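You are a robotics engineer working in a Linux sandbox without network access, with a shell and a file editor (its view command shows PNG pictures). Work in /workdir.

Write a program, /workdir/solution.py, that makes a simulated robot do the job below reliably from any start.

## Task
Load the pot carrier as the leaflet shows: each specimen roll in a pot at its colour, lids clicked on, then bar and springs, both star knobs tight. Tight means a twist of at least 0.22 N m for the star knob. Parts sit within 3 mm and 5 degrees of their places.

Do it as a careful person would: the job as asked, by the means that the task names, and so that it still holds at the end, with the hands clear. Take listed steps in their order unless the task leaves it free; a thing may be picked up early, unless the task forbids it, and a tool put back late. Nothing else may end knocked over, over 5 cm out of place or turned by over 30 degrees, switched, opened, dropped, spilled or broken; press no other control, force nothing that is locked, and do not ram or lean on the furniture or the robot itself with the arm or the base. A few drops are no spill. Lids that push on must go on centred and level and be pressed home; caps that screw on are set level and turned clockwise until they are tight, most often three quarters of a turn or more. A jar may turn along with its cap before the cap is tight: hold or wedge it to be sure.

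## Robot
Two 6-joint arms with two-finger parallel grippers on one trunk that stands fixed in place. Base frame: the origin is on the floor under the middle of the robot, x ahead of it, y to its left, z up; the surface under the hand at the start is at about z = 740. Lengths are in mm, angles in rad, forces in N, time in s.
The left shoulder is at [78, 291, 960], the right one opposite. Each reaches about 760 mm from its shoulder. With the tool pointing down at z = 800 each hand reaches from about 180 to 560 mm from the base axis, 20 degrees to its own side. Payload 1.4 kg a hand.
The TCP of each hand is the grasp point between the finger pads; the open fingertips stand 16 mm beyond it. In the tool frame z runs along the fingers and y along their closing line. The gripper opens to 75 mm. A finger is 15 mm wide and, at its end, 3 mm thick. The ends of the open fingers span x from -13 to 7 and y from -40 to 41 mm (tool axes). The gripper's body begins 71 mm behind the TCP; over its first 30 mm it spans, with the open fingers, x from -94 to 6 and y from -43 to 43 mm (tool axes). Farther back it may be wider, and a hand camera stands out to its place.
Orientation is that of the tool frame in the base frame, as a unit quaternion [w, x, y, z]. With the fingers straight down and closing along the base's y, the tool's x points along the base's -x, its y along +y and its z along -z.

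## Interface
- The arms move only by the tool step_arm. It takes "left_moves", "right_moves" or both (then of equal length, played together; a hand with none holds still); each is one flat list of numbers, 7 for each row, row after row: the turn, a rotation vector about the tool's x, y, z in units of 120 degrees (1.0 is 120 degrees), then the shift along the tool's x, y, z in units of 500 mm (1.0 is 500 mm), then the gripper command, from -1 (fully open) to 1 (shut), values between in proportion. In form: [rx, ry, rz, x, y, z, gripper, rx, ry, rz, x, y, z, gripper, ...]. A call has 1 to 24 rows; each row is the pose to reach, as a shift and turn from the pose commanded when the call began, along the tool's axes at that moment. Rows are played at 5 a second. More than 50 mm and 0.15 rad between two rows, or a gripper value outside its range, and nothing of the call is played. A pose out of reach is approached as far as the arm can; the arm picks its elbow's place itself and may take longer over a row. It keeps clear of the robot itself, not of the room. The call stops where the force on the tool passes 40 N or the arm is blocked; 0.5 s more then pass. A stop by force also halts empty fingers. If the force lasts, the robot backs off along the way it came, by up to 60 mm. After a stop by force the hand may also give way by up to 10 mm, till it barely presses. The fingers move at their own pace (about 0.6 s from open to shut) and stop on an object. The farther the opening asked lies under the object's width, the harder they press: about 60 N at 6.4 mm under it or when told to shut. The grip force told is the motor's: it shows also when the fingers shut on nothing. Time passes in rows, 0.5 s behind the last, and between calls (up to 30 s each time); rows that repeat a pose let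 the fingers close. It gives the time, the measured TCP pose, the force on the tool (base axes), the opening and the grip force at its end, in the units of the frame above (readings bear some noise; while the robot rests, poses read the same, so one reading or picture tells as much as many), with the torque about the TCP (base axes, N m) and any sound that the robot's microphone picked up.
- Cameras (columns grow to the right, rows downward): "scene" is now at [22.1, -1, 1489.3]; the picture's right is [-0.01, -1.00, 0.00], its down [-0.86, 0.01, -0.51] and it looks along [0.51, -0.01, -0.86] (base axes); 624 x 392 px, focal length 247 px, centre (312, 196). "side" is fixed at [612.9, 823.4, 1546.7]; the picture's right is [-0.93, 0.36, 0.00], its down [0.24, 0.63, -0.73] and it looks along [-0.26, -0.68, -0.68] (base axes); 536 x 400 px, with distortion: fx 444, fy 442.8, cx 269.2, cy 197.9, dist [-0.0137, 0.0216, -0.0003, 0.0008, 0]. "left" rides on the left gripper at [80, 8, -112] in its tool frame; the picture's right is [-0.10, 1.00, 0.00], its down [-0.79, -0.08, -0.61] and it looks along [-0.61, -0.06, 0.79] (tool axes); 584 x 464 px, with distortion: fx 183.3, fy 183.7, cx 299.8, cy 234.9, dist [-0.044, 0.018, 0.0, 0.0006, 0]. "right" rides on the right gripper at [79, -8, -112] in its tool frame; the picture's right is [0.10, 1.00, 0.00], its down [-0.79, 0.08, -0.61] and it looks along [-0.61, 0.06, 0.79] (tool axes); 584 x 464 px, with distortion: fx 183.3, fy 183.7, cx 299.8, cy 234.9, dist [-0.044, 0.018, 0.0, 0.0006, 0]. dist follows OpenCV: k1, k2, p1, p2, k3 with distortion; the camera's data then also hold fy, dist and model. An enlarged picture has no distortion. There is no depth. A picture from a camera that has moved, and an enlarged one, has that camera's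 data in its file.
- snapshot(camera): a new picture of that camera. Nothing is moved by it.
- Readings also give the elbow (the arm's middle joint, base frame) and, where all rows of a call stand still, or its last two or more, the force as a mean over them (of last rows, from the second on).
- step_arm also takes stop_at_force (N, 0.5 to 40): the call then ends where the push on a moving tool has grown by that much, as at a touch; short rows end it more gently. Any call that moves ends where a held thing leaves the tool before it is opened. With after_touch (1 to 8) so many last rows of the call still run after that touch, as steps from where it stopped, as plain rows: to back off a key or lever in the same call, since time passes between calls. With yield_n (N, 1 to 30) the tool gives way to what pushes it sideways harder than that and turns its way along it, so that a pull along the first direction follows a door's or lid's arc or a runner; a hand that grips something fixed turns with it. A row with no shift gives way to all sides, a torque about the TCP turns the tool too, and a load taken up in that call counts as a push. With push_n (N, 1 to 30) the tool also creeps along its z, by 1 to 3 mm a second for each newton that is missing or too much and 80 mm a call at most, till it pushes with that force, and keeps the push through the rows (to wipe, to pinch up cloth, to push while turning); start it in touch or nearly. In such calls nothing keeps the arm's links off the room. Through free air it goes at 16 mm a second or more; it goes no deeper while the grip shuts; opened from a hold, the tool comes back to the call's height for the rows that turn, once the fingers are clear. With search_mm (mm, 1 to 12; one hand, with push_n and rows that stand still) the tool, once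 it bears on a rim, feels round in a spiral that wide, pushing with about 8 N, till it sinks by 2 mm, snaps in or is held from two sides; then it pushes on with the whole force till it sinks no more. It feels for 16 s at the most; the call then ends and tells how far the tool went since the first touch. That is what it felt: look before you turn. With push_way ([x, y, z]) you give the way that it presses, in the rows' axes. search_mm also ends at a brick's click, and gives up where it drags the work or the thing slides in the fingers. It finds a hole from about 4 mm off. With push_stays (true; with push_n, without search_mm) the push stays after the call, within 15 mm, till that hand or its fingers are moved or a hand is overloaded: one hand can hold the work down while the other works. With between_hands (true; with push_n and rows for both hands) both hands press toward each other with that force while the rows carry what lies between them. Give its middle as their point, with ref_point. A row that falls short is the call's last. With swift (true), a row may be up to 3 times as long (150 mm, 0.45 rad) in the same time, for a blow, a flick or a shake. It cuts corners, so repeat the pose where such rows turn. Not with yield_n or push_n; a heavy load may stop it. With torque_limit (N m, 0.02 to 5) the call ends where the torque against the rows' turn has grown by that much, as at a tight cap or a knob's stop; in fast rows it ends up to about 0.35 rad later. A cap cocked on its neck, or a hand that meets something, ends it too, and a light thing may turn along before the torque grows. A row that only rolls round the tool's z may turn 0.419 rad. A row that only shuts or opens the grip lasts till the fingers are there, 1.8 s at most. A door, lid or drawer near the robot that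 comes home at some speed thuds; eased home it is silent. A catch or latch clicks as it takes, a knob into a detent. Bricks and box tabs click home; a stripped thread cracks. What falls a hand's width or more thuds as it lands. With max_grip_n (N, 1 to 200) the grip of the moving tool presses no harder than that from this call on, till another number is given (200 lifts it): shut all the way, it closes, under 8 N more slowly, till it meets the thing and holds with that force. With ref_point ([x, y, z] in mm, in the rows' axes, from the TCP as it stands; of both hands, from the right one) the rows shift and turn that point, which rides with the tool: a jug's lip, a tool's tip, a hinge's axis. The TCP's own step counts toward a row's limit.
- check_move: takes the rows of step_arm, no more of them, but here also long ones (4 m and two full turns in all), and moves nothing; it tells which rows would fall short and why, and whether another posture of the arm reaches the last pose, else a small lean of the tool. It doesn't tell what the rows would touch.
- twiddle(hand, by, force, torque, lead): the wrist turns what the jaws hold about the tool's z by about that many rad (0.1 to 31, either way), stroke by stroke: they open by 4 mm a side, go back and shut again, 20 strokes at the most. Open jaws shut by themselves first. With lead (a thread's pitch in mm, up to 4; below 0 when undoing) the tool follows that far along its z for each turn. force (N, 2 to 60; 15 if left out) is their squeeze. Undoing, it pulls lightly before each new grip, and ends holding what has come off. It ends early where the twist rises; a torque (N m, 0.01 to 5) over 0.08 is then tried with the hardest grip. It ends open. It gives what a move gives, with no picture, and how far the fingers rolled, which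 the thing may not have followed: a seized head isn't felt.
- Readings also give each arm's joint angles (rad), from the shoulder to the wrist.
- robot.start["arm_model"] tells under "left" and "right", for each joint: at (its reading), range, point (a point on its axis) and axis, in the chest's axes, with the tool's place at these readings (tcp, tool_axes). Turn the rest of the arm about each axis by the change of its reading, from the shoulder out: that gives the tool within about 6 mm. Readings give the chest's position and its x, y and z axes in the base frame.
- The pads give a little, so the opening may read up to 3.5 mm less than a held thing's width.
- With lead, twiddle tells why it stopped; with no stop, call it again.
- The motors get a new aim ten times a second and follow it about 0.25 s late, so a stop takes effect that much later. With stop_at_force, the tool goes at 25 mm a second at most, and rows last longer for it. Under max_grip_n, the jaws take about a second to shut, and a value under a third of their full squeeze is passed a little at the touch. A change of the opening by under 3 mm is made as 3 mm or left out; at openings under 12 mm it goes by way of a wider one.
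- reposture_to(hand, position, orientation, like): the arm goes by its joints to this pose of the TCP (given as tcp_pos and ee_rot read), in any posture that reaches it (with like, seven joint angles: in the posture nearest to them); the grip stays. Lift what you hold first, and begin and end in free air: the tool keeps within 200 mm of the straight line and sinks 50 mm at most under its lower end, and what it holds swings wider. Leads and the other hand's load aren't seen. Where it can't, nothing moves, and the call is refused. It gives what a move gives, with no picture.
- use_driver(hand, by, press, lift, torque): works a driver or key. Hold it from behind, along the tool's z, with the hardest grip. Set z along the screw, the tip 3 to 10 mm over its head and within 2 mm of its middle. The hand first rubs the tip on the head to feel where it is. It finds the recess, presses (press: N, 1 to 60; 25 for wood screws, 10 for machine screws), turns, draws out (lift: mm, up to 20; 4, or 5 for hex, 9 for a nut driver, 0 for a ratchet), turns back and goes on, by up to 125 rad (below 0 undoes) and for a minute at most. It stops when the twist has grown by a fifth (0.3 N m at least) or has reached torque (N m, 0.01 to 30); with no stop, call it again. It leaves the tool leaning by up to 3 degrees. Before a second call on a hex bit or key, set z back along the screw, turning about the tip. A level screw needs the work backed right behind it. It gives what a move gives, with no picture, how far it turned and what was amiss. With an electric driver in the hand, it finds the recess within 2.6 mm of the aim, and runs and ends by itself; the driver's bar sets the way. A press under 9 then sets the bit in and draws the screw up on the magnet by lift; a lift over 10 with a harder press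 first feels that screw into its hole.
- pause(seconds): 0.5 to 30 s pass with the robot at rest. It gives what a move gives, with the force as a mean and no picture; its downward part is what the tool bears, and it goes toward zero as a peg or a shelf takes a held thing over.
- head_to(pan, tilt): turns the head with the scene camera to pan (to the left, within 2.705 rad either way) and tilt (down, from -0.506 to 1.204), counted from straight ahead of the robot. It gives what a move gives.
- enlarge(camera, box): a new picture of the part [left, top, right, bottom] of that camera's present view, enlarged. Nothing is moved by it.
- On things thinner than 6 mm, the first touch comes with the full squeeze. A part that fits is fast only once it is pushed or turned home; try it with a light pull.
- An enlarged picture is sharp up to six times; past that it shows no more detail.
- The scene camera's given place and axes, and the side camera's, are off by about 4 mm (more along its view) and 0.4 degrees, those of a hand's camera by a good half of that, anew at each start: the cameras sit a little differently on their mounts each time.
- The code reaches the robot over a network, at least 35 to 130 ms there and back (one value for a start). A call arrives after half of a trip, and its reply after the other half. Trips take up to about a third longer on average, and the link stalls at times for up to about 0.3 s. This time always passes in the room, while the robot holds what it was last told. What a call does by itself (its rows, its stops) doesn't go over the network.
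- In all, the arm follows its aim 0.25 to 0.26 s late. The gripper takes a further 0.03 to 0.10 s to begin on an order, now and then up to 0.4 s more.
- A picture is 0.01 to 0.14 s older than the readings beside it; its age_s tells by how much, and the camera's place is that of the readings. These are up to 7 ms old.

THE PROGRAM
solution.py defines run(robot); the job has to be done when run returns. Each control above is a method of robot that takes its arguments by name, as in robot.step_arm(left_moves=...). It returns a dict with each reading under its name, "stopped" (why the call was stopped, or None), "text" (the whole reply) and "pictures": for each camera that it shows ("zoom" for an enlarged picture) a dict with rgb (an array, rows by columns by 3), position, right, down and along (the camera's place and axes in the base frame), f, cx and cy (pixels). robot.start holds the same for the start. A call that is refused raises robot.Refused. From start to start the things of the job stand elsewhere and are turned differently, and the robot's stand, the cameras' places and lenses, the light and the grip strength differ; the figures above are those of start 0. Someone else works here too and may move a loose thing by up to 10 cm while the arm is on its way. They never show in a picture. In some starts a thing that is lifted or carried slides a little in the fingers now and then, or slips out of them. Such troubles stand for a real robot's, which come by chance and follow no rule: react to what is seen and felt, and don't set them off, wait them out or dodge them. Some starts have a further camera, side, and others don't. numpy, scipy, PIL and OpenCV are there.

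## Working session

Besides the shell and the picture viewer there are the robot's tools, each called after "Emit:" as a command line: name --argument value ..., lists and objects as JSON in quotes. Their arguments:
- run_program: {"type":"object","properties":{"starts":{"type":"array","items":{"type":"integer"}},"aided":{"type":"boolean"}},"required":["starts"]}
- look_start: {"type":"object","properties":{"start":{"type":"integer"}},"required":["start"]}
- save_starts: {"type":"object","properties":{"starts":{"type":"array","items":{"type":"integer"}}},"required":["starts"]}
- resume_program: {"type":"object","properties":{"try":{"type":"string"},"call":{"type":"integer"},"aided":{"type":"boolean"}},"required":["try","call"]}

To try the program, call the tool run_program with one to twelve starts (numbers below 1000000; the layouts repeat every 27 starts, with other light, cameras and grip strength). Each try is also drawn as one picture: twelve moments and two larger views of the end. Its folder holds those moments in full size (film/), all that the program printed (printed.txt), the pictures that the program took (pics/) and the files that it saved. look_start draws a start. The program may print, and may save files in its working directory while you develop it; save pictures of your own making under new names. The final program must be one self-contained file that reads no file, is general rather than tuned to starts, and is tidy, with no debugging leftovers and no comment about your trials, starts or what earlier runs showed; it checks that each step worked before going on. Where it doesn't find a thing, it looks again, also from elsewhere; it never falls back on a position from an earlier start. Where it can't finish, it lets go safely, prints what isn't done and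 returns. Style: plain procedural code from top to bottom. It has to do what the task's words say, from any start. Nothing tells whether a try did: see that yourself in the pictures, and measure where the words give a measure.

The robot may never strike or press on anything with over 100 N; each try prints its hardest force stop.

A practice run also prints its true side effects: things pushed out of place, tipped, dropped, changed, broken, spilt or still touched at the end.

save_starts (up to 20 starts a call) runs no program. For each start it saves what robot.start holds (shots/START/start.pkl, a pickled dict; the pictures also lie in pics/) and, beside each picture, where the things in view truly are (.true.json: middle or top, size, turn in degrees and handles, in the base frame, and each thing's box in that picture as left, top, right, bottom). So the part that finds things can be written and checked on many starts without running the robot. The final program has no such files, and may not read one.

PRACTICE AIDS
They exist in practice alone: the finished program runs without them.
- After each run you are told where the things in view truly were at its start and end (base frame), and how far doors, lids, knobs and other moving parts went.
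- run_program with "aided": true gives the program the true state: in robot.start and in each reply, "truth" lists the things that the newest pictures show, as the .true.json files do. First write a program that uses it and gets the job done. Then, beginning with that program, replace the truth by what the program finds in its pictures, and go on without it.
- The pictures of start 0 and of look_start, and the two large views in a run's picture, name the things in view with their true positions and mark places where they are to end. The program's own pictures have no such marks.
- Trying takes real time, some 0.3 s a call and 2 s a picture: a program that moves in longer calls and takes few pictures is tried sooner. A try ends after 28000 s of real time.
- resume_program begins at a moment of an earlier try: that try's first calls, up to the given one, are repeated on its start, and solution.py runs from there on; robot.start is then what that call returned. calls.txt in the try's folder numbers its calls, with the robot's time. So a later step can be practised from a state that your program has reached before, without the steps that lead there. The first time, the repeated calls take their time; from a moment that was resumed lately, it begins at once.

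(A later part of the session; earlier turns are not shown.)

Emit:
run_program --starts '[57,59,61,72,73,77,115,131,113,127,65,84]'

```text
start 57: the program ran to its end; ended at 2174 s after 1508 calls; force stops 0; side effects: none; picture: runs/026_start57/film.png
truly, at the start (base frame, mm): small test pot middle [595.0, 323.0, 780.0], turned -150.0 degrees; red specimen roll middle [436.0, 94.0, 772.0], turned 1.0 degrees; small test pot middle [520.0, 200.0, 780.0], turned -8.0 degrees; yellow specimen roll middle [330.0, 195.0, 772.0], turned -16.0 degrees; small test pot middle [738.0, 231.0, 780.0], turned -76.0 degrees; green specimen roll middle [334.0, 80.0, 772.0], turned 95.0 degrees; small test pot middle [638.0, 106.0, 780.0], turned 88.0 degrees; blue specimen roll middle [511.0, 114.0, 772.0], turned -74.0 degrees; clamp bar middle [417.0, -134.0, 747.0], turned -86.0 degrees; clamp spring middle [475.0, -403.0, 750.0], turned -134.0 degrees; clamp spring middle [326.0, -434.0, 750.0], turned -61.0 degrees; test pot lid middle [509.0, -312.0, 748.0], turned -108.0 degrees; test pot lid middle [537.0, -452.0, 748.0], turned -166.0 degrees; test pot lid middle [670.0, -391.0, 748.0], turned -2.0 degrees; test pot lid middle [790.0, -387.0, 748.0], turned 161.0 degrees; star knob middle [401.0, -399.0, 752.0], turned -164.0 degrees
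truly, at the end (base frame, mm): small test pot middle [549.0, 8.0, 792.0], turned 140.0 degrees; red specimen roll middle [550.0, 6.0, 788.0], turned -14.0 degrees; small test pot middle [550.0, -208.0, 792.0], turned -102.0 degrees; yellow specimen roll middle [548.0, -64.0, 788.0], turned -52.0 degrees; small test pot middle [549.0, -64.0, 792.0], turned -108.0 degrees; green specimen roll middle [549.0, -135.0, 788.0], turned 59.0 degrees; small test pot middle [550.0, -136.0, 792.0], turned 78.0 degrees; blue specimen roll middle [550.0, -207.0, 788.0], turned -118.0 degrees; clamp bar middle [550.0, -100.0, 846.0], turned -90.0 degrees; clamp spring middle [550.0, -265.0, 863.0], turned -116.0 degrees; clamp spring middle [550.0, 66.0, 863.0], turned 31.0 degrees; test pot lid middle [550.0, -136.0, 831.0], turned -136.0 degrees; test pot lid middle [549.0, 8.0, 831.0], turned -116.0 degrees; test pot lid middle [549.0, -64.0, 831.0], turned 45.0 degrees; test pot lid middle [550.0, -208.0, 831.0], turned 124.0 degrees; star knob middle [550.0, -265.0, 886.0], turned -138.0 degrees
Mishap: the pot 1 is not where it was
The carrier is loaded.

start 59: the program ran to its end; ended at 2637 s after 1868 calls; force stops 1, the hardest at 40 N; side effects: none; picture: runs/026_start59/film.png
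truly, at the start (base frame, mm): small test pot middle [537.0, 333.0, 780.0], turned -142.0 degrees; red specimen roll middle [381.0, 254.0, 772.0], turned -14.0 degrees; small test pot middle [410.0, 177.0, 780.0], turned -79.0 degrees; yellow specimen roll middle [524.0, 427.0, 772.0], turned -137.0 degrees; small test pot middle [561.0, 251.0, 780.0], turned -40.0 degrees; green specimen roll middle [541.0, 175.0, 772.0], turned 103.0 degrees; small test pot middle [747.0, 165.0, 780.0], turned -90.0 degrees; blue specimen roll middle [482.0, 222.0, 772.0], turned -178.0 degrees; clamp bar middle [427.0, -67.0, 747.0], turned -89.0 degrees; clamp spring middle [481.0, -260.0, 750.0], turned 134.0 degrees; clamp spring middle [371.0, -410.0, 750.0], turned -113.0 degrees; test pot lid middle [667.0, -212.0, 748.0], turned 99.0 degrees; test pot lid middle [576.0, -380.0, 748.0], turned 30.0 degrees; test pot lid middle [749.0, -198.0, 748.0], turned -179.0 degrees; test pot lid middle [640.0, -474.0, 748.0], turned 16.0 degrees; star knob middle [479.0, -347.0, 752.0], turned 37.0 degrees
truly, at the end (base frame, mm): small test pot middle [600.0, -86.0, 792.0], turned -162.0 degrees; red specimen roll middle [598.0, 57.0, 788.0], turned -6.0 degrees; small test pot middle [600.0, -158.0, 792.0], turned -178.0 degrees; yellow specimen roll middle [600.0, -15.0, 788.0], turned 129.0 degrees; small test pot middle [600.0, -15.0, 792.0], turned -70.0 degrees; green specimen roll middle [602.0, -85.0, 788.0], turned 80.0 degrees; small test pot middle [600.0, 58.0, 792.0], turned -122.0 degrees; blue specimen roll middle [598.0, -158.0, 788.0], turned 133.0 degrees; clamp bar middle [600.0, -50.0, 846.0], turned -90.0 degrees; clamp spring middle [600.0, -215.0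, 863.0], turned 137.0 degrees; clamp spring middle [601.0, 115.0, 863.0], turned -34.0 degrees; test pot lid middle [600.0, -158.0, 831.0], turned 44.0 degrees; test pot lid middle [600.0, 58.0, 831.0], turned 73.0 degrees; test pot lid middle [600.0, -86.0, 831.0], turned -164.0 degrees; test pot lid middle [600.0, -15.0, 831.0], turned 79.0 degrees; star knob middle [600.0, 115.0, 886.0], turned 71.0 degrees
Mishap: something seems to have moved: lid 1
Mishap: the right arm has met something
Mishap: the knob 1 is not where it was
The carrier is loaded.

start 61: the program ran to its end; ended at 1981 s after 1348 calls; force stops 0; side effects: none; picture: runs/026_start61/film.png
truly, at the start (base frame, mm): small test pot middle [60.0, 684.0, 780.0], turned 43.0 degrees; red specimen roll middle [160.0, 548.0, 772.0], turned -1.0 degrees; small test pot middle [180.0, 663.0, 780.0], turned 71.0 degrees; yellow specimen roll middle [-17.0, 587.0, 772.0], turned 26.0 degrees; small test pot middle [204.0, 829.0, 780.0], turned -20.0 degrees; green specimen roll middle [225.0, 500.0, 772.0], turned 150.0 degrees; small test pot middle [273.0, 576.0, 780.0], turned -134.0 degrees; blue specimen roll middle [84.0, 589.0, 772.0], turned 136.0 degrees; clamp bar middle [354.0, 311.0, 747.0], turned -45.0 degrees; clamp spring middle [466.0, 263.0, 750.0], turned 8.0 degrees; clamp spring middle [584.0, 65.0, 750.0], turned -2.0 degrees; test pot lid middle [559.0, 228.0, 748.0], turned -114.0 degrees; test pot lid middle [776.0, 143.0, 748.0], turned -47.0 degrees; test pot lid middle [616.0, 333.0, 748.0], turned 174.0 degrees; test pot lid middle [718.0, 197.0, 748.0], turned -58.0 degrees; star knob middle [443.0, 114.0, 752.0], turned -41.0 degrees
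truly, at the end (base frame, mm): small test pot middle [348.0, 500.0, 792.0], turned -17.0 degrees; red specimen roll middle [348.0, 496.0, 788.0], turned -51.0 degrees; small test pot middle [500.0, 347.0, 792.0], turned -36.0 degrees; yellow specimen roll middle [399.0, 449.0, 788.0], turned -55.0 degrees; small test pot middle [398.0, 449.0, 792.0], turned -101.0 degrees; green specimen roll middle [446.0, 397.0, 788.0], turned 90.0 degrees; small test pot middle [449.0, 398.0, 792.0], turned 97.0 degrees; blue specimen roll middle [502.0, 347.0, 788.0], turned 46.0 degrees; clamp bar middle [424.0, 423.0, 846.0], turned -45.0 degrees; clamp spring middle [308.0, 542.0, 863.0], turned 21.0 degrees; clamp spring middle [541.0, 307.0, 863.0], turned 19.0 degrees; test pot lid middle [348.0, 500.0, 831.0], turned -89.0 degrees; test pot lid middle [500.0, 347.0, 831.0], turned -47.0 degrees; test pot lid middle [449.0, 398.0, 831.0], turned 124.0 degrees; test pot lid middle [398.0, 449.0, 831.0], turned -55.0 degrees; star knob middle [308.0, 541.0, 886.0], turned 60.0 degrees
Mishap: the lid 2 is out of reach
Mishap: the left arm has met something
Mishap: the left arm was stopped on its way
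Mishap: the spring 1 is not where it was
The carrier is loaded.

start 72: the program ran to its end; ended at 3686 s after 3061 calls; force stops 0; side effects: none; picture: runs/026_start72/film.png
truly, at the start (base frame, mm): small test pot middle [537.0, 302.0, 780.0], turned -1.0 degrees; red specimen roll middle [387.0, 113.0, 772.0], turned -61.0 degrees; small test pot middle [537.0, 138.0, 780.0], turned -97.0 degrees; yellow specimen roll middle [438.0, 226.0, 772.0], turned 24.0 degrees; small test pot middle [813.0, 235.0, 780.0], turned -98.0 degrees; green specimen roll middle [469.0, 136.0, 772.0], turned 2.0 degrees; small test pot middle [655.0, 189.0, 780.0], turned -50.0 degrees; blue specimen roll middle [402.0, 308.0, 772.0], turned 130.0 degrees; clamp bar middle [484.0, -130.0, 747.0], turned -96.0 degrees; clamp spring middle [428.0, -349.0, 750.0], turned 175.0 degrees; clamp spring middle [389.0, -562.0, 750.0], turned -164.0 degrees; test pot lid middle [577.0, -344.0, 748.0], turned -115.0 degrees; test pot lid middle [558.0, -458.0, 748.0], turned -80.0 degrees; test pot lid middle [777.0, -383.0, 748.0], turned 52.0 degrees; test pot lid middle [667.0, -437.0, 748.0], turned -52.0 degrees; star knob middle [458.0, -414.0, 752.0], turned -76.0 degrees
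truly, at the end (base frame, mm): small test pot middle [600.0, -64.0, 792.0], turned -33.0 degrees; red specimen roll middle [598.0, 8.0, 788.0], turned -47.0 degrees; small test pot middle [601.0, -208.0, 792.0], turned -179.0 degrees; yellow specimen roll middle [598.0, -64.0, 788.0], turned -7.0 degrees; small test pot middle [600.0, 8.0, 792.0], turned -118.0 degrees; green specimen roll middle [596.0, -135.0, 788.0], turned -28.0 degrees; small test pot middle [599.0, -136.0, 792.0], turned -62.0 degrees; blue specimen roll middle [596.0, -209.0, 788.0], turned 44.0 degrees; clamp bar middle [488.0, -140.0, 747.0], turned -100.0 degrees; clamp spring middle [428.0, -349.0, 750.0], turned 175.0 degrees; clamp spring middle [389.0, -562.0, 750.0], turned -164.0 degrees; test pot lid middle [600.0, -64.0, 831.0], turned -111.0 degrees; test pot lid middle [600.0, 8.0, 831.0], turned -32.0 degrees; test pot lid middle [601.0, -208.0, 831.0], turned 17.0 degrees; test pot lid middle [599.0, -136.0, 831.0], turned -3.0 degrees; star knob middle [458.0, -414.0, 752.0], turned -76.0 degrees
Mishap: the pot 1 is not where it was
Mishap: the bar does not go in
Mishap: the bar does not go in
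Mishap: the bar does not go in
Mishap: the bar does not go in
Mishap: the bar does not go in
Mishap: the bar does not go in
Mishap: the bar does not go in
Mishap: the bar does not go in
Not done: bar 1 of 1 is not loaded; spring 1 of 2 is not loaded

start 73: the program ran to its end; ended at 2058 s after 1416 calls; force stops 0; side effects: none; picture: runs/026_start73/film.png
truly, at the start (base frame, mm): small test pot middle [539.0, 262.0, 780.0], turned -116.0 degrees; red specimen roll middle [358.0, 176.0, 772.0], turned -30.0 degrees; small test pot middle [430.0, 193.0, 780.0], turned -84.0 degrees; yellow specimen roll middle [382.0, 332.0, 772.0], turned -90.0 degrees; small test pot middle [608.0, 342.0, 780.0], turned 162.0 degrees; green specimen roll middle [348.0, 54.0, 772.0], turned -80.0 degrees; small test pot middle [625.0, 185.0, 780.0], turned 69.0 degrees; blue specimen roll middle [506.0, 179.0, 772.0], turned -120.0 degrees; clamp bar middle [447.0, -55.0, 747.0], turned 97.0 degrees; clamp spring middle [403.0, -270.0, 750.0], turned -124.0 degrees; clamp spring middle [432.0, -362.0, 750.0], turned -104.0 degrees; test pot lid middle [537.0, -264.0, 748.0], turned -122.0 degrees; test pot lid middle [655.0, -494.0, 748.0], turned -76.0 degrees; test pot lid middle [622.0, -213.0, 748.0], turned -102.0 degrees; test pot lid middle [757.0, -344.0, 748.0], turned -84.0 degrees; star knob middle [373.0, -346.0, 752.0], turned -113.0 degrees
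truly, at the end (base frame, mm): small test pot middle [550.0, -85.0, 792.0], turned -149.0 degrees; red specimen roll middle [547.0, 60.0, 788.0], turned -21.0 degrees; small test pot middle [549.0, -158.0, 792.0], turned 180.0 degrees; yellow specimen roll middle [549.0, -14.0, 788.0], turned -129.0 degrees; small test pot middle [550.0, -13.0, 792.0], turned 107.0 degrees; green specimen roll middle [549.0, -87.0, 788.0], turned -107.0 degrees; small test pot middle [549.0, 58.0, 792.0], turned 6.0 degrees; blue specimen roll middle [549.0, -157.0, 788.0], turned -170.0 degrees; clamp bar middle [549.0, -50.0, 846.0], turned 90.0 degrees; clamp spring middle [550.0, -215.0, 863.0], turned -119.0 degrees; clamp spring middle [550.0, 116.0, 863.0], turned -56.0 degrees; test pot lid middle [550.0, -13.0, 831.0], turned -161.0 degrees; test pot lid middle [549.0, 58.0, 831.0], turned -21.0 degrees; test pot lid middle [549.0, -158.0, 831.0], turned -54.0 degrees; test pot lid middle [550.0, -85.0, 831.0], turned -44.0 degrees; star knob middle [550.0, 115.0, 886.0], turned -48.0 degrees
The carrier is loaded.

start 77: the program ran to its end; ended at 1988 s after 1366 calls; force stops 0; side effects: none; picture: runs/026_start77/film.png
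truly, at the start (base frame, mm): small test pot middle [180.0, 653.0, 780.0], turned 101.0 degrees; red specimen roll middle [166.0, 457.0, 772.0], turned -97.0 degrees; small test pot middle [191.0, 539.0, 780.0], turned -79.0 degrees; yellow specimen roll middle [127.0, 494.0, 772.0], turned -132.0 degrees; small test pot middle [309.0, 751.0, 780.0], turned 173.0 degrees; green specimen roll middle [284.0, 522.0, 772.0], turned 22.0 degrees; small test pot middle [428.0, 550.0, 780.0], turned 138.0 degrees; blue specimen roll middle [83.0, 564.0, 772.0], turned 169.0 degrees; clamp bar middle [375.0, 255.0, 747.0], turned -39.0 degrees; clamp spring middle [547.0, 59.0, 750.0], turned -121.0 degrees; clamp spring middle [628.0, 58.0, 750.0], turned 31.0 degrees; test pot lid middle [566.0, 192.0, 748.0], turned 5.0 degrees; test pot lid middle [706.0, 94.0, 748.0], turned 48.0 degrees; test pot lid middle [759.0, 354.0, 748.0], turned 174.0 degrees; test pot lid middle [742.0, 191.0, 748.0], turned 91.0 degrees; star knob middle [624.0, 128.0, 752.0], turned -128.0 degrees
truly, at the end (base frame, mm): small test pot middle [486.0, 363.0, 792.0], turned 3.0 degrees; red specimen roll middle [381.0, 465.0, 788.0], turned -169.0 degrees; small test pot middle [536.0, 313.0, 792.0], turned -174.0 degrees; small test pot middle [434.0, 415.0, 792.0], turned 94.0 degrees; green specimen roll middle [483.0, 364.0, 788.0], turned -86.0 degrees; small test pot middle [383.0, 465.0, 792.0], turned 35.0 degrees; blue specimen roll middle [535.0, 314.0, 788.0], turned 80.0 degrees; clamp bar middle [459.0, 389.0, 846.0], turned -45.0 degrees; clamp spring middle [343.0, 505.0, 863.0], turned -59.0 degrees; clamp spring middle [577.0, 272.0, 863.0], turned 51.0 degrees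; test pot lid middle [383.0, 465.0, 831.0], turned 51.0 degrees; test pot lid middle [434.0, 415.0, 831.0], turned 61.0 degrees; test pot lid middle [536.0, 313.0, 831.0], turned -173.0 degrees; test pot lid middle [486.0, 363.0, 831.0], turned 78.0 degrees; star knob middle [343.0, 506.0, 886.0], turned -39.0 degrees; star knob middle [576.0, 272.0, 886.0], turned -168.0 degrees
Mishap: the lid 1 is not where it was
Mishap: the left arm was stopped on its way
The carrier is loaded.

start 115: the program ran to its end; ended at 1873 s after 1350 calls; force stops 0; side effects: none; picture: runs/026_start115/film.png
truly, at the start (base frame, mm): small test pot middle [60.0, 684.0, 780.0], turned 43.0 degrees; red specimen roll middle [160.0, 548.0, 772.0], turned -1.0 degrees; small test pot middle [180.0, 663.0, 780.0], turned 71.0 degrees; yellow specimen roll middle [-17.0, 587.0, 772.0], turned 26.0 degrees; small test pot middle [204.0, 829.0, 780.0], turned -20.0 degrees; green specimen roll middle [225.0, 500.0, 772.0], turned 150.0 degrees; small test pot middle [273.0, 576.0, 780.0], turned -134.0 degrees; blue specimen roll middle [84.0, 589.0, 772.0], turned 136.0 degrees; clamp bar middle [354.0, 311.0, 747.0], turned -45.0 degrees; clamp spring middle [466.0, 263.0, 750.0], turned 8.0 degrees; clamp spring middle [584.0, 65.0, 750.0], turned -2.0 degrees; test pot lid middle [559.0, 228.0, 748.0], turned -114.0 degrees; test pot lid middle [776.0, 143.0, 748.0], turned -47.0 degrees; test pot lid middle [616.0, 333.0, 748.0], turned 174.0 degrees; test pot lid middle [718.0, 197.0, 748.0], turned -58.0 degrees; star knob middle [443.0, 114.0, 752.0], turned -41.0 degrees
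truly, at the end (base frame, mm): small test pot middle [398.0, 450.0, 792.0], turned -86.0 degrees; red specimen roll middle [345.0, 498.0, 788.0], turned -53.0 degrees; small test pot middle [348.0, 500.0, 792.0], turned -35.0 degrees; yellow specimen roll middle [395.0, 448.0, 788.0], turned -55.0 degrees; small test pot middle [449.0, 399.0, 792.0], turned -116.0 degrees; green specimen roll middle [445.0, 397.0, 788.0], turned 89.0 degrees; small test pot middle [500.0, 348.0, 792.0], turned -143.0 degrees; blue specimen roll middle [496.0, 349.0, 788.0], turned 34.0 degrees; clamp bar middle [425.0, 423.0, 846.0], turned -45.0 degrees; clamp spring middle [541.0, 307.0, 863.0], turned -22.0 degrees; clamp spring middle [307.0, 542.0, 863.0], turned 69.0 degrees; test pot lid middle [348.0, 500.0, 831.0], turned -89.0 degrees; test pot lid middle [500.0, 348.0, 831.0], turned -52.0 degrees; test pot lid middle [449.0, 399.0, 831.0], turned 143.0 degrees; test pot lid middle [398.0, 450.0, 831.0], turned -55.0 degrees; star knob middle [308.0, 541.0, 886.0], turned 61.0 degrees
Mishap: the pot 3 is not where it was
The carrier is loaded.

start 131: the program ran to its end; ended at 2255 s after 1487 calls; force stops 0; side effects: none; picture: runs/026_start131/film.png
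truly, at the start (base frame, mm): small test pot middle [180.0, 653.0, 780.0], turned 101.0 degrees; red specimen roll middle [166.0, 457.0, 772.0], turned -97.0 degrees; small test pot middle [191.0, 539.0, 780.0], turned -79.0 degrees; yellow specimen roll middle [127.0, 494.0, 772.0], turned -132.0 degrees; small test pot middle [309.0, 751.0, 780.0], turned 173.0 degrees; green specimen roll middle [284.0, 522.0, 772.0], turned 22.0 degrees; small test pot middle [428.0, 550.0, 780.0], turned 138.0 degrees; blue specimen roll middle [83.0, 564.0, 772.0], turned 169.0 degrees; clamp bar middle [375.0, 255.0, 747.0], turned -39.0 degrees; clamp spring middle [547.0, 59.0, 750.0], turned -121.0 degrees; clamp spring middle [628.0, 58.0, 750.0], turned 31.0 degrees; test pot lid middle [566.0, 192.0, 748.0], turned 5.0 degrees; test pot lid middle [706.0, 94.0, 748.0], turned 48.0 degrees; test pot lid middle [759.0, 354.0, 748.0], turned 174.0 degrees; test pot lid middle [742.0, 191.0, 748.0], turned 91.0 degrees; star knob middle [624.0, 128.0, 752.0], turned -128.0 degrees
truly, at the end (base frame, mm): small test pot middle [536.0, 312.0, 792.0], turned -3.0 degrees; red specimen roll middle [382.0, 464.0, 788.0], turned -168.0 degrees; small test pot middle [434.0, 414.0, 792.0], turned -143.0 degrees; yellow specimen roll middle [431.0, 415.0, 788.0], turned -161.0 degrees; small test pot middle [383.0, 465.0, 792.0], turned 162.0 degrees; green specimen roll middle [483.0, 360.0, 788.0], turned -87.0 degrees; small test pot middle [484.0, 363.0, 792.0], turned 113.0 degrees; blue specimen roll middle [532.0, 312.0, 788.0], turned 81.0 degrees; clamp bar middle [459.0, 389.0, 846.0], turned -45.0 degrees; clamp spring middle [343.0, 505.0, 863.0], turned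 -60.0 degrees; clamp spring middle [577.0, 273.0, 863.0], turned 51.0 degrees; test pot lid middle [383.0, 465.0, 831.0], turned 45.0 degrees; test pot lid middle [434.0, 414.0, 831.0], turned 63.0 degrees; test pot lid middle [536.0, 312.0, 831.0], turned -166.0 degrees; test pot lid middle [484.0, 363.0, 831.0], turned 97.0 degrees; star knob middle [343.0, 506.0, 886.0], turned -41.0 degrees
Mishap: the pot 3 is not where it was
Mishap: the lid 2 is not where it was
Mishap: the lid 2 is not where it was
Mishap: the lid 1 is not where it was
Mishap: the lid 1 is not where it was
Mishap: the lid 1 lies the other way up
The carrier is loaded.

start 113: the program ran to its end; ended at 1555 s after 977 calls; force stops 1, the hardest at 40 N; side effects: none; picture: runs/026_start113/film.png
truly, at the start (base frame, mm): small test pot middle [537.0, 333.0, 780.0], turned -142.0 degrees; red specimen roll middle [381.0, 254.0, 772.0], turned -14.0 degrees; small test pot middle [410.0, 177.0, 780.0], turned -79.0 degrees; yellow specimen roll middle [524.0, 427.0, 772.0], turned -137.0 degrees; small test pot middle [561.0, 251.0, 780.0], turned -40.0 degrees; green specimen roll middle [541.0, 175.0, 772.0], turned 103.0 degrees; small test pot middle [747.0, 165.0, 780.0], turned -90.0 degrees; blue specimen roll middle [482.0, 222.0, 772.0], turned -178.0 degrees; clamp bar middle [427.0, -67.0, 747.0], turned -89.0 degrees; clamp spring middle [481.0, -260.0, 750.0], turned 134.0 degrees; clamp spring middle [371.0, -410.0, 750.0], turned -113.0 degrees; test pot lid middle [667.0, -212.0, 748.0], turned 99.0 degrees; test pot lid middle [576.0, -380.0, 748.0], turned 30.0 degrees; test pot lid middle [749.0, -198.0, 748.0], turned -179.0 degrees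; test pot lid middle [640.0, -474.0, 748.0], turned 16.0 degrees; star knob middle [479.0, -347.0, 752.0], turned 37.0 degrees
truly, at the end (base frame, mm): small test pot middle [599.0, -86.0, 792.0], turned -159.0 degrees; small test pot middle [599.0, -158.0, 792.0], turned -178.0 degrees; yellow specimen roll middle [603.0, -15.0, 788.0], turned 132.0 degrees; small test pot middle [599.0, -14.0, 792.0], turned -71.0 degrees; green specimen roll middle [597.0, -86.0, 788.0], turned 47.0 degrees; small test pot middle [600.0, 58.0, 792.0], turned -122.0 degrees; blue specimen roll middle [598.0, -159.0, 788.0], turned 107.0 degrees; clamp bar middle [427.0, -67.0, 747.0], turned -89.0 degrees; clamp spring middle [481.0, -260.0, 750.0], turned 134.0 degrees; clamp spring middle [371.0, -410.0, 750.0], turned -113.0 degrees; test pot lid middle [599.0, -86.0, 831.0], turned 119.0 degrees; test pot lid middle [600.0, 58.0, 831.0], turned 70.0 degrees; test pot lid middle [708.0, 8.0, 748.0], turned -163.0 degrees; test pot lid middle [599.0, -14.0, 831.0], turned 91.0 degrees; star knob middle [479.0, -347.0, 752.0], turned 37.0 degrees; star knob middle [434.0, -523.0, 752.0], turned -66.0 degrees
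Mishap: the green roll cannot be set down as it is held
Mishap: the green roll cannot be set down as it is held
Mishap: something seems to have moved: lid 1
Mishap: the lid 1 is not in its place
Mishap: the right arm has met something
Mishap: the lid 1 is out of reach
Mishap: the lid 1 is out of reach
Mishap: the lid 1 is out of reach
Mishap: the lid 1 is out of reach
Mishap: the lid 1 is out of reach
Mishap: the lid 1 is out of reach
Mishap: the lid 1 is out of reach
Mishap: the lid 1 is out of reach
Not done: lid 4 of 4 is not loaded; lid 4 of 4 is not fastened

start 127: the program ran to its end; ended at 2017 s after 1432 calls; force stops 0; side effects: none; picture: runs/026_start127/film.png
truly, at the start (base frame, mm): small test pot middle [539.0, 262.0, 780.0], turned -116.0 degrees; red specimen roll middle [358.0, 176.0, 772.0], turned -30.0 degrees; small test pot middle [430.0, 193.0, 780.0], turned -84.0 degrees; yellow specimen roll middle [382.0, 332.0, 772.0], turned -90.0 degrees; small test pot middle [608.0, 342.0, 780.0], turned 162.0 degrees; green specimen roll middle [348.0, 54.0, 772.0], turned -80.0 degrees; small test pot middle [625.0, 185.0, 780.0], turned 69.0 degrees; blue specimen roll middle [506.0, 179.0, 772.0], turned -120.0 degrees; clamp bar middle [447.0, -55.0, 747.0], turned 97.0 degrees; clamp spring middle [403.0, -270.0, 750.0], turned -124.0 degrees; clamp spring middle [432.0, -362.0, 750.0], turned -104.0 degrees; test pot lid middle [537.0, -264.0, 748.0], turned -122.0 degrees; test pot lid middle [655.0, -494.0, 748.0], turned -76.0 degrees; test pot lid middle [622.0, -213.0, 748.0], turned -102.0 degrees; test pot lid middle [757.0, -344.0, 748.0], turned -84.0 degrees; star knob middle [373.0, -346.0,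 752.0], turned -113.0 degrees
truly, at the end (base frame, mm): small test pot middle [550.0, -86.0, 792.0], turned -149.0 degrees; red specimen roll middle [549.0, 57.0, 788.0], turned -9.0 degrees; small test pot middle [549.0, -158.0, 792.0], turned 180.0 degrees; yellow specimen roll middle [548.0, -13.0, 788.0], turned -128.0 degrees; small test pot middle [549.0, -13.0, 792.0], turned 107.0 degrees; green specimen roll middle [548.0, -88.0, 788.0], turned -107.0 degrees; small test pot middle [549.0, 58.0, 792.0], turned 6.0 degrees; blue specimen roll middle [548.0, -157.0, 788.0], turned -175.0 degrees; clamp bar middle [550.0, -49.0, 846.0], turned 90.0 degrees; clamp spring middle [549.0, -215.0, 863.0], turned -113.0 degrees; clamp spring middle [550.0, 115.0, 863.0], turned -54.0 degrees; test pot lid middle [549.0, -13.0, 831.0], turned -161.0 degrees; test pot lid middle [549.0, 58.0, 831.0], turned -21.0 degrees; test pot lid middle [549.0, -158.0, 831.0], turned -76.0 degrees; test pot lid middle [550.0, -86.0, 831.0], turned -45.0 degrees; star knob middle [550.0, 115.0, 886.0], turned -52.0 degrees
The carrier is loaded.

start 65: the program ran to its end; ended at 1364 s after 848 calls; force stops 0; side effects: none; picture: runs/026_start65/film.png
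truly, at the start (base frame, mm): small test pot middle [548.0, 111.0, 780.0], turned -11.0 degrees; red specimen roll middle [397.0, 110.0, 772.0], turned -107.0 degrees; small test pot middle [516.0, 206.0, 780.0], turned -21.0 degrees; yellow specimen roll middle [490.0, 364.0, 772.0], turned 28.0 degrees; small test pot middle [776.0, 211.0, 780.0], turned -126.0 degrees; green specimen roll middle [360.0, -27.0, 772.0], turned 95.0 degrees; small test pot middle [636.0, -14.0, 780.0], turned -76.0 degrees; blue specimen roll middle [361.0, 181.0, 772.0], turned -134.0 degrees; clamp bar middle [474.0, -83.0, 747.0], turned -88.0 degrees; clamp spring middle [387.0, -407.0, 750.0], turned -140.0 degrees; clamp spring middle [351.0, -470.0, 750.0], turned 25.0 degrees; test pot lid middle [460.0, -319.0, 748.0], turned -90.0 degrees; test pot lid middle [565.0, -472.0, 748.0], turned 33.0 degrees; test pot lid middle [624.0, -316.0, 748.0], turned 101.0 degrees; test pot lid middle [711.0, -410.0, 748.0], turned -5.0 degrees; star knob middle [344.0, -282.0, 752.0], turned 99.0 degrees
truly, at the end (base frame, mm): small test pot middle [550.0, -136.0, 792.0], turned 16.0 degrees; red specimen roll middle [549.0, 8.0, 788.0], turned -97.0 degrees; small test pot middle [550.0, -208.0, 792.0], turned -34.0 degrees; yellow specimen roll middle [553.0, -62.0, 788.0], turned -90.0 degrees; small test pot middle [549.0, 8.0, 792.0], turned -134.0 degrees; green specimen roll middle [551.0, -136.0, 788.0], turned 72.0 degrees; small test pot middle [550.0, -63.0, 792.0], turned -95.0 degrees; blue specimen roll middle [546.0, -206.0, 788.0], turned 167.0 degrees; clamp bar middle [474.0, -83.0, 747.0], turned -88.0 degrees; clamp spring middle [387.0, -407.0, 750.0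], turned -140.0 degrees; clamp spring middle [351.0, -470.0, 750.0], turned 25.0 degrees; test pot lid middle [550.0, -136.0, 831.0], turned -92.0 degrees; test pot lid middle [549.0, 8.0, 831.0], turned 91.0 degrees; test pot lid middle [550.0, -63.0, 831.0], turned 166.0 degrees; test pot lid middle [550.0, -208.0, 831.0], turned -51.0 degrees; star knob middle [344.0, -282.0, 752.0], turned 99.0 degrees
Mishap: the bar is not where it was
Mishap: the bar is not where it was
Mishap: the bar is not where it was
Mishap: the bar is not where it was
Mishap: the bar is not where it was
Mishap: the bar is not where it was
Mishap: the bar is not where it was
Mishap: the bar is not where it was
Not done: bar 1 of 1 is not loaded; spring 1 of 2 is not loaded

start 84: the program ran to its end; ended at 2099 s after 1486 calls; force stops 0; side effects: none; picture: runs/026_start84/film.png
truly, at the start (base frame, mm): small test pot middle [595.0, 323.0, 780.0], turned -150.0 degrees; red specimen roll middle [436.0, 94.0, 772.0], turned 1.0 degrees; small test pot middle [520.0, 200.0, 780.0], turned -8.0 degrees; yellow specimen roll middle [330.0, 195.0, 772.0], turned -16.0 degrees; small test pot middle [738.0, 231.0, 780.0], turned -76.0 degrees; green specimen roll middle [334.0, 80.0, 772.0], turned 95.0 degrees; small test pot middle [638.0, 106.0, 780.0], turned 88.0 degrees; blue specimen roll middle [511.0, 114.0, 772.0], turned -74.0 degrees; clamp bar middle [417.0, -134.0, 747.0], turned -86.0 degrees; clamp spring middle [475.0, -403.0, 750.0], turned -134.0 degrees; clamp spring middle [326.0, -434.0, 750.0], turned -61.0 degrees; test pot lid middle [509.0, -312.0, 748.0], turned -108.0 degrees; test pot lid middle [537.0, -452.0, 748.0], turned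 -166.0 degrees; test pot lid middle [670.0, -391.0, 748.0], turned -2.0 degrees; test pot lid middle [790.0, -387.0, 748.0], turned 161.0 degrees; star knob middle [401.0, -399.0, 752.0], turned -164.0 degrees
truly, at the end (base frame, mm): small test pot middle [550.0, -136.0, 792.0], turned 169.0 degrees; red specimen roll middle [550.0, 10.0, 788.0], turned -19.0 degrees; small test pot middle [551.0, -208.0, 792.0], turned -102.0 degrees; yellow specimen roll middle [547.0, -63.0, 788.0], turned -51.0 degrees; small test pot middle [549.0, 8.0, 792.0], turned -121.0 degrees; green specimen roll middle [549.0, -134.0, 788.0], turned 59.0 degrees; small test pot middle [549.0, -64.0, 792.0], turned 76.0 degrees; blue specimen roll middle [550.0, -206.0, 788.0], turned -118.0 degrees; clamp bar middle [551.0, -99.0, 846.0], turned -90.0 degrees; clamp spring middle [550.0, -265.0, 863.0], turned -115.0 degrees; clamp spring middle [551.0, 65.0, 863.0], turned 37.0 degrees; test pot lid middle [550.0, -136.0, 831.0], turned -125.0 degrees; test pot lid middle [549.0, 8.0, 831.0], turned -116.0 degrees; test pot lid middle [549.0, -64.0, 831.0], turned 39.0 degrees; test pot lid middle [551.0, -208.0, 831.0], turned 122.0 degrees; star knob middle [550.0, -265.0, 886.0], turned -139.0 degrees
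The carrier is loaded.
```

```bash
cd /workdir
grep -n -A12 "bar plan" runs/026_start65/log.txt | cut -c1-220 | head -40
```

```text
358:bar plan 3.98 ('right', array([180.,  32.,   1.]))
359-   way 0.45 [[523.0, -182.0, 860.0], [524.0, -182.0, 887.0], [466.0, -113.0, 888.0], [466.0, -113.0, 852.0]]
360-   look 236 {}
361-MISHAP the bar is not where it was 1048.0 {'call': 454, 'pic': 236}
362-   way 0.43 [[466.0, -113.0, 853.0], [466.0, -113.0, 853.0], [-54.0, -495.0, 1019.0], [-54.0, -495.0, 1019.0]]
363-  found bar (array([473.65, -84.6 , 747.  ]), 0) [473.75 -84.64 747.  ]
364-  inspect [473.65 -84.6  747.  ]
365-   way 0.46 [[-53.0, -495.0, 1019.0], [-53.0, -495.0, 1019.0], [449.0, -152.0, 916.0], [449.0, -152.0, 916.0]]
366-   way 0.46 [[450.0, -152.0, 917.0], [450.0, -152.0, 917.0], [403.0, -63.0, 916.0], [403.0, -63.0, 916.0]]
367-  found bar (array([473.85, -84.72, 747.  ]), 0) [473.65 -84.6  747.  ]
368:bar plan 3.98 ('right', array([180.,  32.,   1.]))
369-   way 0.43 [[403.0, -63.0, 916.0], [403.0, -63.0, 916.0], [466.0, -113.0, 852.0], [466.0, -113.0, 852.0]]
370-   look 249 {}
371-MISHAP the bar is not where it was 1091.2 {'call': 463, 'pic': 249}
372-   way 0.43 [[464.0, -114.0, 852.0], [464.0, -114.0, 852.0], [-54.0, -495.0, 1019.0], [-54.0, -495.0, 1019.0]]
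373-  found bar (array([473.83, -84.73, 747.  ]), 0) [473.91 -84.92 747.  ]
374-  inspect [473.83 -84.73 747.  ]
375-   way 0.46 [[-54.0, -495.0, 1019.0], [-54.0, -495.0, 1019.0], [449.0, -152.0, 915.0], [449.0, -152.0, 915.0]]
376-   way 0.46 [[449.0, -153.0, 916.0], [449.0, -153.0, 916.0], [403.0, -63.0, 916.0], [403.0, -63.0, 916.0]]
377-  found bar (array([473.93, -84.81, 747.  ]), 0) [473.83 -84.73 747.  ]
378:bar plan 3.98 ('right', array([180.,  32.,   1.]))
379-   way 0.43 [[404.0, -63.0, 916.0], [404.0, -63.0, 916.0], [466.0, -113.0, 852.0], [466.0, -113.0, 852.0]]
380-   look 262 {}
381-MISHAP the bar is not where it was 1134.6 {'call': 472, 'pic': 262}
382-   way 0.43 [[463.0, -113.0, 853.0], [463.0, -113.0, 853.0], [-54.0, -495.0, 1019.0], [-54.0, -495.0, 1019.0]]
383-  found bar (array([473.88, -84.79, 747.  ]), 0) [473.95 -84.89 747.  ]
384-  inspect [473.88 -84.79 747.  ]
385-   way 0.46 [[-52.0, -494.0, 1019.0], [-52.0, -494.0, 1019.0], [449.0, -152.0, 915.0], [449.0, -152.0, 915.0]]
386-   way 0.46 [[451.0, -152.0, 915.0], [451.0, -152.0, 915.0], [403.0, -63.0, 916.0], [403.0, -63.0, 916.0]]
387-  found bar (array([473.97, -84.86, 747.  ]), 0) [473.88 -84.79 747.  ]
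388:bar plan 3.98 ('right', array([180.,  32.,   1.]))
389-   way 0.43 [[402.0, -63.0, 915.0], [402.0, -63.0, 915.0], [466.0, -113.0, 852.0], [466.0, -113.0, 852.0]]
390-   look 275 {}
391-MISHAP the bar is not where it was 1177.7 {'call': 481, 'pic': 275}
392-   way 0.43 [[465.0, -113.0, 852.0], [465.0, -113.0, 852.0], [-54.0, -495.0, 1019.0], [-54.0, -495.0, 1019.0]]
393-  found bar (array([473.91, -84.81, 747.  ]), 0) [473.98 -84.86 747.  ]
394-  inspect [473.91 -84.81 747.  ]
395-   way 0.46 [[-52.0, -495.0, 1019.0], [-52.0, -495.0, 1019.0], [450.0, -152.0, 915.0], [450.0, -152.0, 915.0]]
396-   way 0.46 [[451.0, -154.0, 917.0], [451.0, -154.0, 917.0], [403.0, -63.0, 916.0], [403.0, -63.0, 916.0]]
397-  found bar (array([474.  , -84.88, 747.  ]), 0) [473.91 -84.81 747.  ]
```

```bash
cd /workdir && grep -n -m1 -A75 "bar plan" runs/026_start72/log.txt | grep -v settle | cut -c1-200
```

```text
428:bar plan 8.5 ('right', array([  0., -28.,   9.]))
429-   way 0.45 [[574.0, -189.0, 868.0], [574.0, -189.0, 891.0], [482.0, -155.0, 892.0], [481.0, -155.0, 856.0]]
430-   look 289 {'bar': (0.85, 1.0)}
431-   head 291 {}
432-   look 293 {'bar': (0.55, 1.0)}
434-   look 295 {'bar': (0.43, 0.98)}
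435-   call 835 t 1307.8 right 6 {'max_grip_n': 60} F [-0.5, -1.6, 1.3] M [-0.05, -0.06, -0.03] w 27.8 54.7 None []
436-   low way [40, 68, 89, 111, 128, 148, 166, 178, 178]
437-   look 297 {}
438-   in hand 0.5 True [ 0.   -0.05  0.  ] [0.02 0.22 0.21]
439-   head 299 {'bar': (0.47, 1.0)}
440-   head 301 {'bar': (0.21, 1.0)}
442-   look 303 {'bar': (0.32, 1.0)}
443-   in hand 0.5 True [-0.21 -0.05 -0.18] [ 0.1  -0.02  0.17]
444-   head 305 {'bar': (0.46, 1.0), 'lid 1': (0.18, 0.33)}
445-   head 307 {'bar': (0.22, 1.0)}
447-   peck 0 45.0 [ 0.19 -0.17 38.42]
448-   down [-0.41  2.3  29.11]
450-   look 309 {'bar': (0.32, 0.91)}
451-   in hand 0.5 True [-0.22 -0.07 -0.37] [ 0.16 -0.12  0.17]
452-   head 311 {'bar': (0.46, 1.0), 'lid 1': (0.18, 0.58)}
453-   head 313 {'bar': (0.23, 0.88)}
455-   look 315 {'bar': (0.38, 1.0)}
456-   in hand 0.5 True [-0.   -0.04 -0.85] [ 0.17 -2.13  0.22]
457-   head 317 {'bar': (0.46, 1.0), 'lid 1': (0.16, 0.45)}
458-   head 319 {'bar': (0.22, 1.0)}
460-   peck 1 45.0 [-0.03 -0.58 35.9 ]
461-   down [ 0.37  1.94 26.91]
463-   peck 2 45.0 [ 0.56  1.45 37.32]
464-   down [-0.34  3.69 26.67]
466-   peck 3 45.0 [-0.9  -0.39 38.12]
467-   down [-2.88  2.27 34.8 ]
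469-   look 321 {'bar': (0.38, 0.67)}
470-   in hand 0.5 True [ 0.15 -0.03 -0.48] [ 0.18 -2.39  0.24]
471-   head 323 {'bar': (0.46, 0.02), 'lid 1': (0.16, 0.36)}
472-   head 325 {'bar': (0.2, 0.05)}
474-   peck 4 45.0 [-0.73  2.45 41.78]
475-   down [-3.06  3.66 34.29]
477-   peck 5 45.0 [-0.89  0.6  41.68]
478-   down [-2.31  2.26 34.58]
480-   peck 6 45.0 [-1.67  2.66 42.27]
481-   down [-3.16  3.46 34.31]
483-   peck 7 45.0 [ 0.01  0.29 42.22]
484-   down [-1.76  1.48 34.92]
486-   look 327 {'bar': (0.38, 0.64)}
487-   in hand 0.5 True [ 0.13 -0.03 -0.49] [ 0.18 -2.34  0.25]
488-   head 329 {'bar': (0.46, 0.0), 'lid 1': (0.16, 0.45)}
489-   head 331 {'bar': (0.21, 0.0)}
491-   look 333 {'bar': (0.31, 0.59)}
492-   in hand 0.5 True [ 0.14 -0.04 -0.53] [ 0.18 -2.32  0.26]
493-   head 335 {'bar': (0.46, 0.0)}
494-   head 337 {'bar': (0.2, 0.0)}
496-   look 339 {'bar': (0.38, 0.64)}
497-   in hand 0.5 True [ 0.15 -0.05 -0.6 ] [ 0.18 -2.32  0.26]
498-   head 341 {'bar': (0.46, 0.02)}
499-   head 343 {'bar': (0.2, 0.09)}
501-   peck 8 45.0 [ 0.58  1.05 42.76]
503-   peck 9 45.0 [-1.56  1.02 43.49]
```

```bash
cd /workdir && grep -m1 -A32 "bar plan" runs/026_start59/log.txt | grep -E "bar plan|peck|down|placed|hand" | cut -c1-160; grep -h "bar plan" runs/0{19,26}_start*/log.txt | sort | uniq -c | sort -k4 -n | cut -c1-90; grep -n "bar" src/b_models.py; sed -n 1,60p src/a_geometry.py | grep -n -E "JOINT_|STRAIGHT|UPPER|FORE|=" | head -30
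```

```text
bar plan 7.84 ('right', array([  0., -28.,   6.]))
   in hand 0.5 True [ 0.   -0.07  0.01] [0.03 0.55 0.2 ]
   in hand 0.5 True [ 0.01 -0.28 -0.45] [ 0.19 -0.06 -0.03]
   call 832 t 1234.5 right 2 {} F [-3.9, -1.8, -2.7] M [0.27, -0.02, 0.05] w 27.7 56.3 stopped in row 2 (right hand): the force on the tool passed its limit at 
   in hand 0.5 True [-0.   -0.27 -0.48] [ 0.18 -0.22  0.01]
bar plan 7.95 ('right', array([  0., -28.,   7.]))
      2 bar plan 0.5 ('left', array([0., 0., 0.]))
      2 bar plan 0.51 ('left', array([0., 4., 0.]))
      1 bar plan 0.59 ('left', array([ 0., 12.,  0.]))
      1 bar plan 0.66 ('right', array([180.,  16.,   0.]))
      1 bar plan 0.9 ('left', array([ 0., 24.,  0.]))
      1 bar plan 0.9 ('right', array([180.,  24.,   0.]))
      1 bar plan 1.09 ('right', array([180.,  28.,   0.]))
      1 bar plan 1.48 ('right', array([  0., -28.,   0.]))
      1 bar plan 1.5 ('right', array([  0., -28.,   0.]))
      1 bar plan 1.85 ('right', array([  0., -28.,   0.]))
      1 bar plan 1.86 ('right', array([  0., -28.,   0.]))
      1 bar plan 1.87 ('right', array([  0., -28.,   0.]))
      1 bar plan 3.59 ('left', array([180., -28.,   0.]))
      8 bar plan 3.98 ('right', array([180.,  32.,   1.]))
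      1 bar plan 4.05 ('right', array([180.,  32.,   1.]))
      1 bar plan 7.84 ('right', array([  0., -28.,   6.]))
      1 bar plan 7.95 ('right', array([  0., -28.,   7.]))
      1 bar plan 8.5 ('right', array([  0., -28.,   9.]))
      1 bar plan 8.54 ('right', array([  0., -28.,   9.]))
      1 bar plan 8.58 ('right', array([  0., -28.,   9.]))
      1 bar plan 8.66 ('right', array([  0., -28.,   9.]))
      1 bar plan 8.67 ('right', array([  0., -28.,   8.]))
      1 bar plan 8.67 ('right', array([  0., -28.,   9.]))
      1 bar plan 8.7 ('right', array([  0., -28.,   9.]))
      1 bar plan 8.72 ('right', array([  0., -28.,   9.]))
14:    "spring": (8.6, 20.0), "knob": (17.5, 25.0), "bar": (14.0, 14.0),
17:    "pot": (0, 90, 180), "roll": (0, 90), "lid": (0, 90, 180), "spring": (0, 90), "knob": (0, 60, 90, 180), "bar": (0,),
53:    if kind == "bar":
76:    if kind == "bar":
23:SIDE = {"left": 1, "right": -1}
24:TABLE = 740.0
25:UP = np.array([0.0, 0.0, 1.0])
26:POINT_DOWN = np.diag([-1.0, 1.0, -1.0])
27:LINKS = np.array([[20, 0, 0], [0, 0, 264], [245, 0, 60], [0, 0, -74.07], [0, 0, 0], [-44, 0, -166.23]])
28:JOINT_AXES = (2, 1, 1, 1, 0, 2)
29:STRAIGHT = -np.arctan2(LINKS[2, 0], LINKS[2, 2])  # elbow angle of the stretched arm
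30:JOINT_LOW = np.array([-2.5, -1.536, STRAIGHT + 0.08, -3.107, -1.536, -2.059])
31:JOINT_HIGH = np.array([2.5, 2.059, 1.483, -0.035, 1.536, 2.059])
35:    c, s = np.cos(angle), np.sin(angle)
36:    if axis == 0:
38:    if axis == 1:
43:def pose(rotation=np.eye(3), position=(0, 0, 0)):
44:    result = np.eye(4)
45:    result[:3, :3], result[:3, 3] = rotation, position
49:def shift(x=0.0, y=0.0, z=0.0):
50:    return pose(position=(x, y, z))
```

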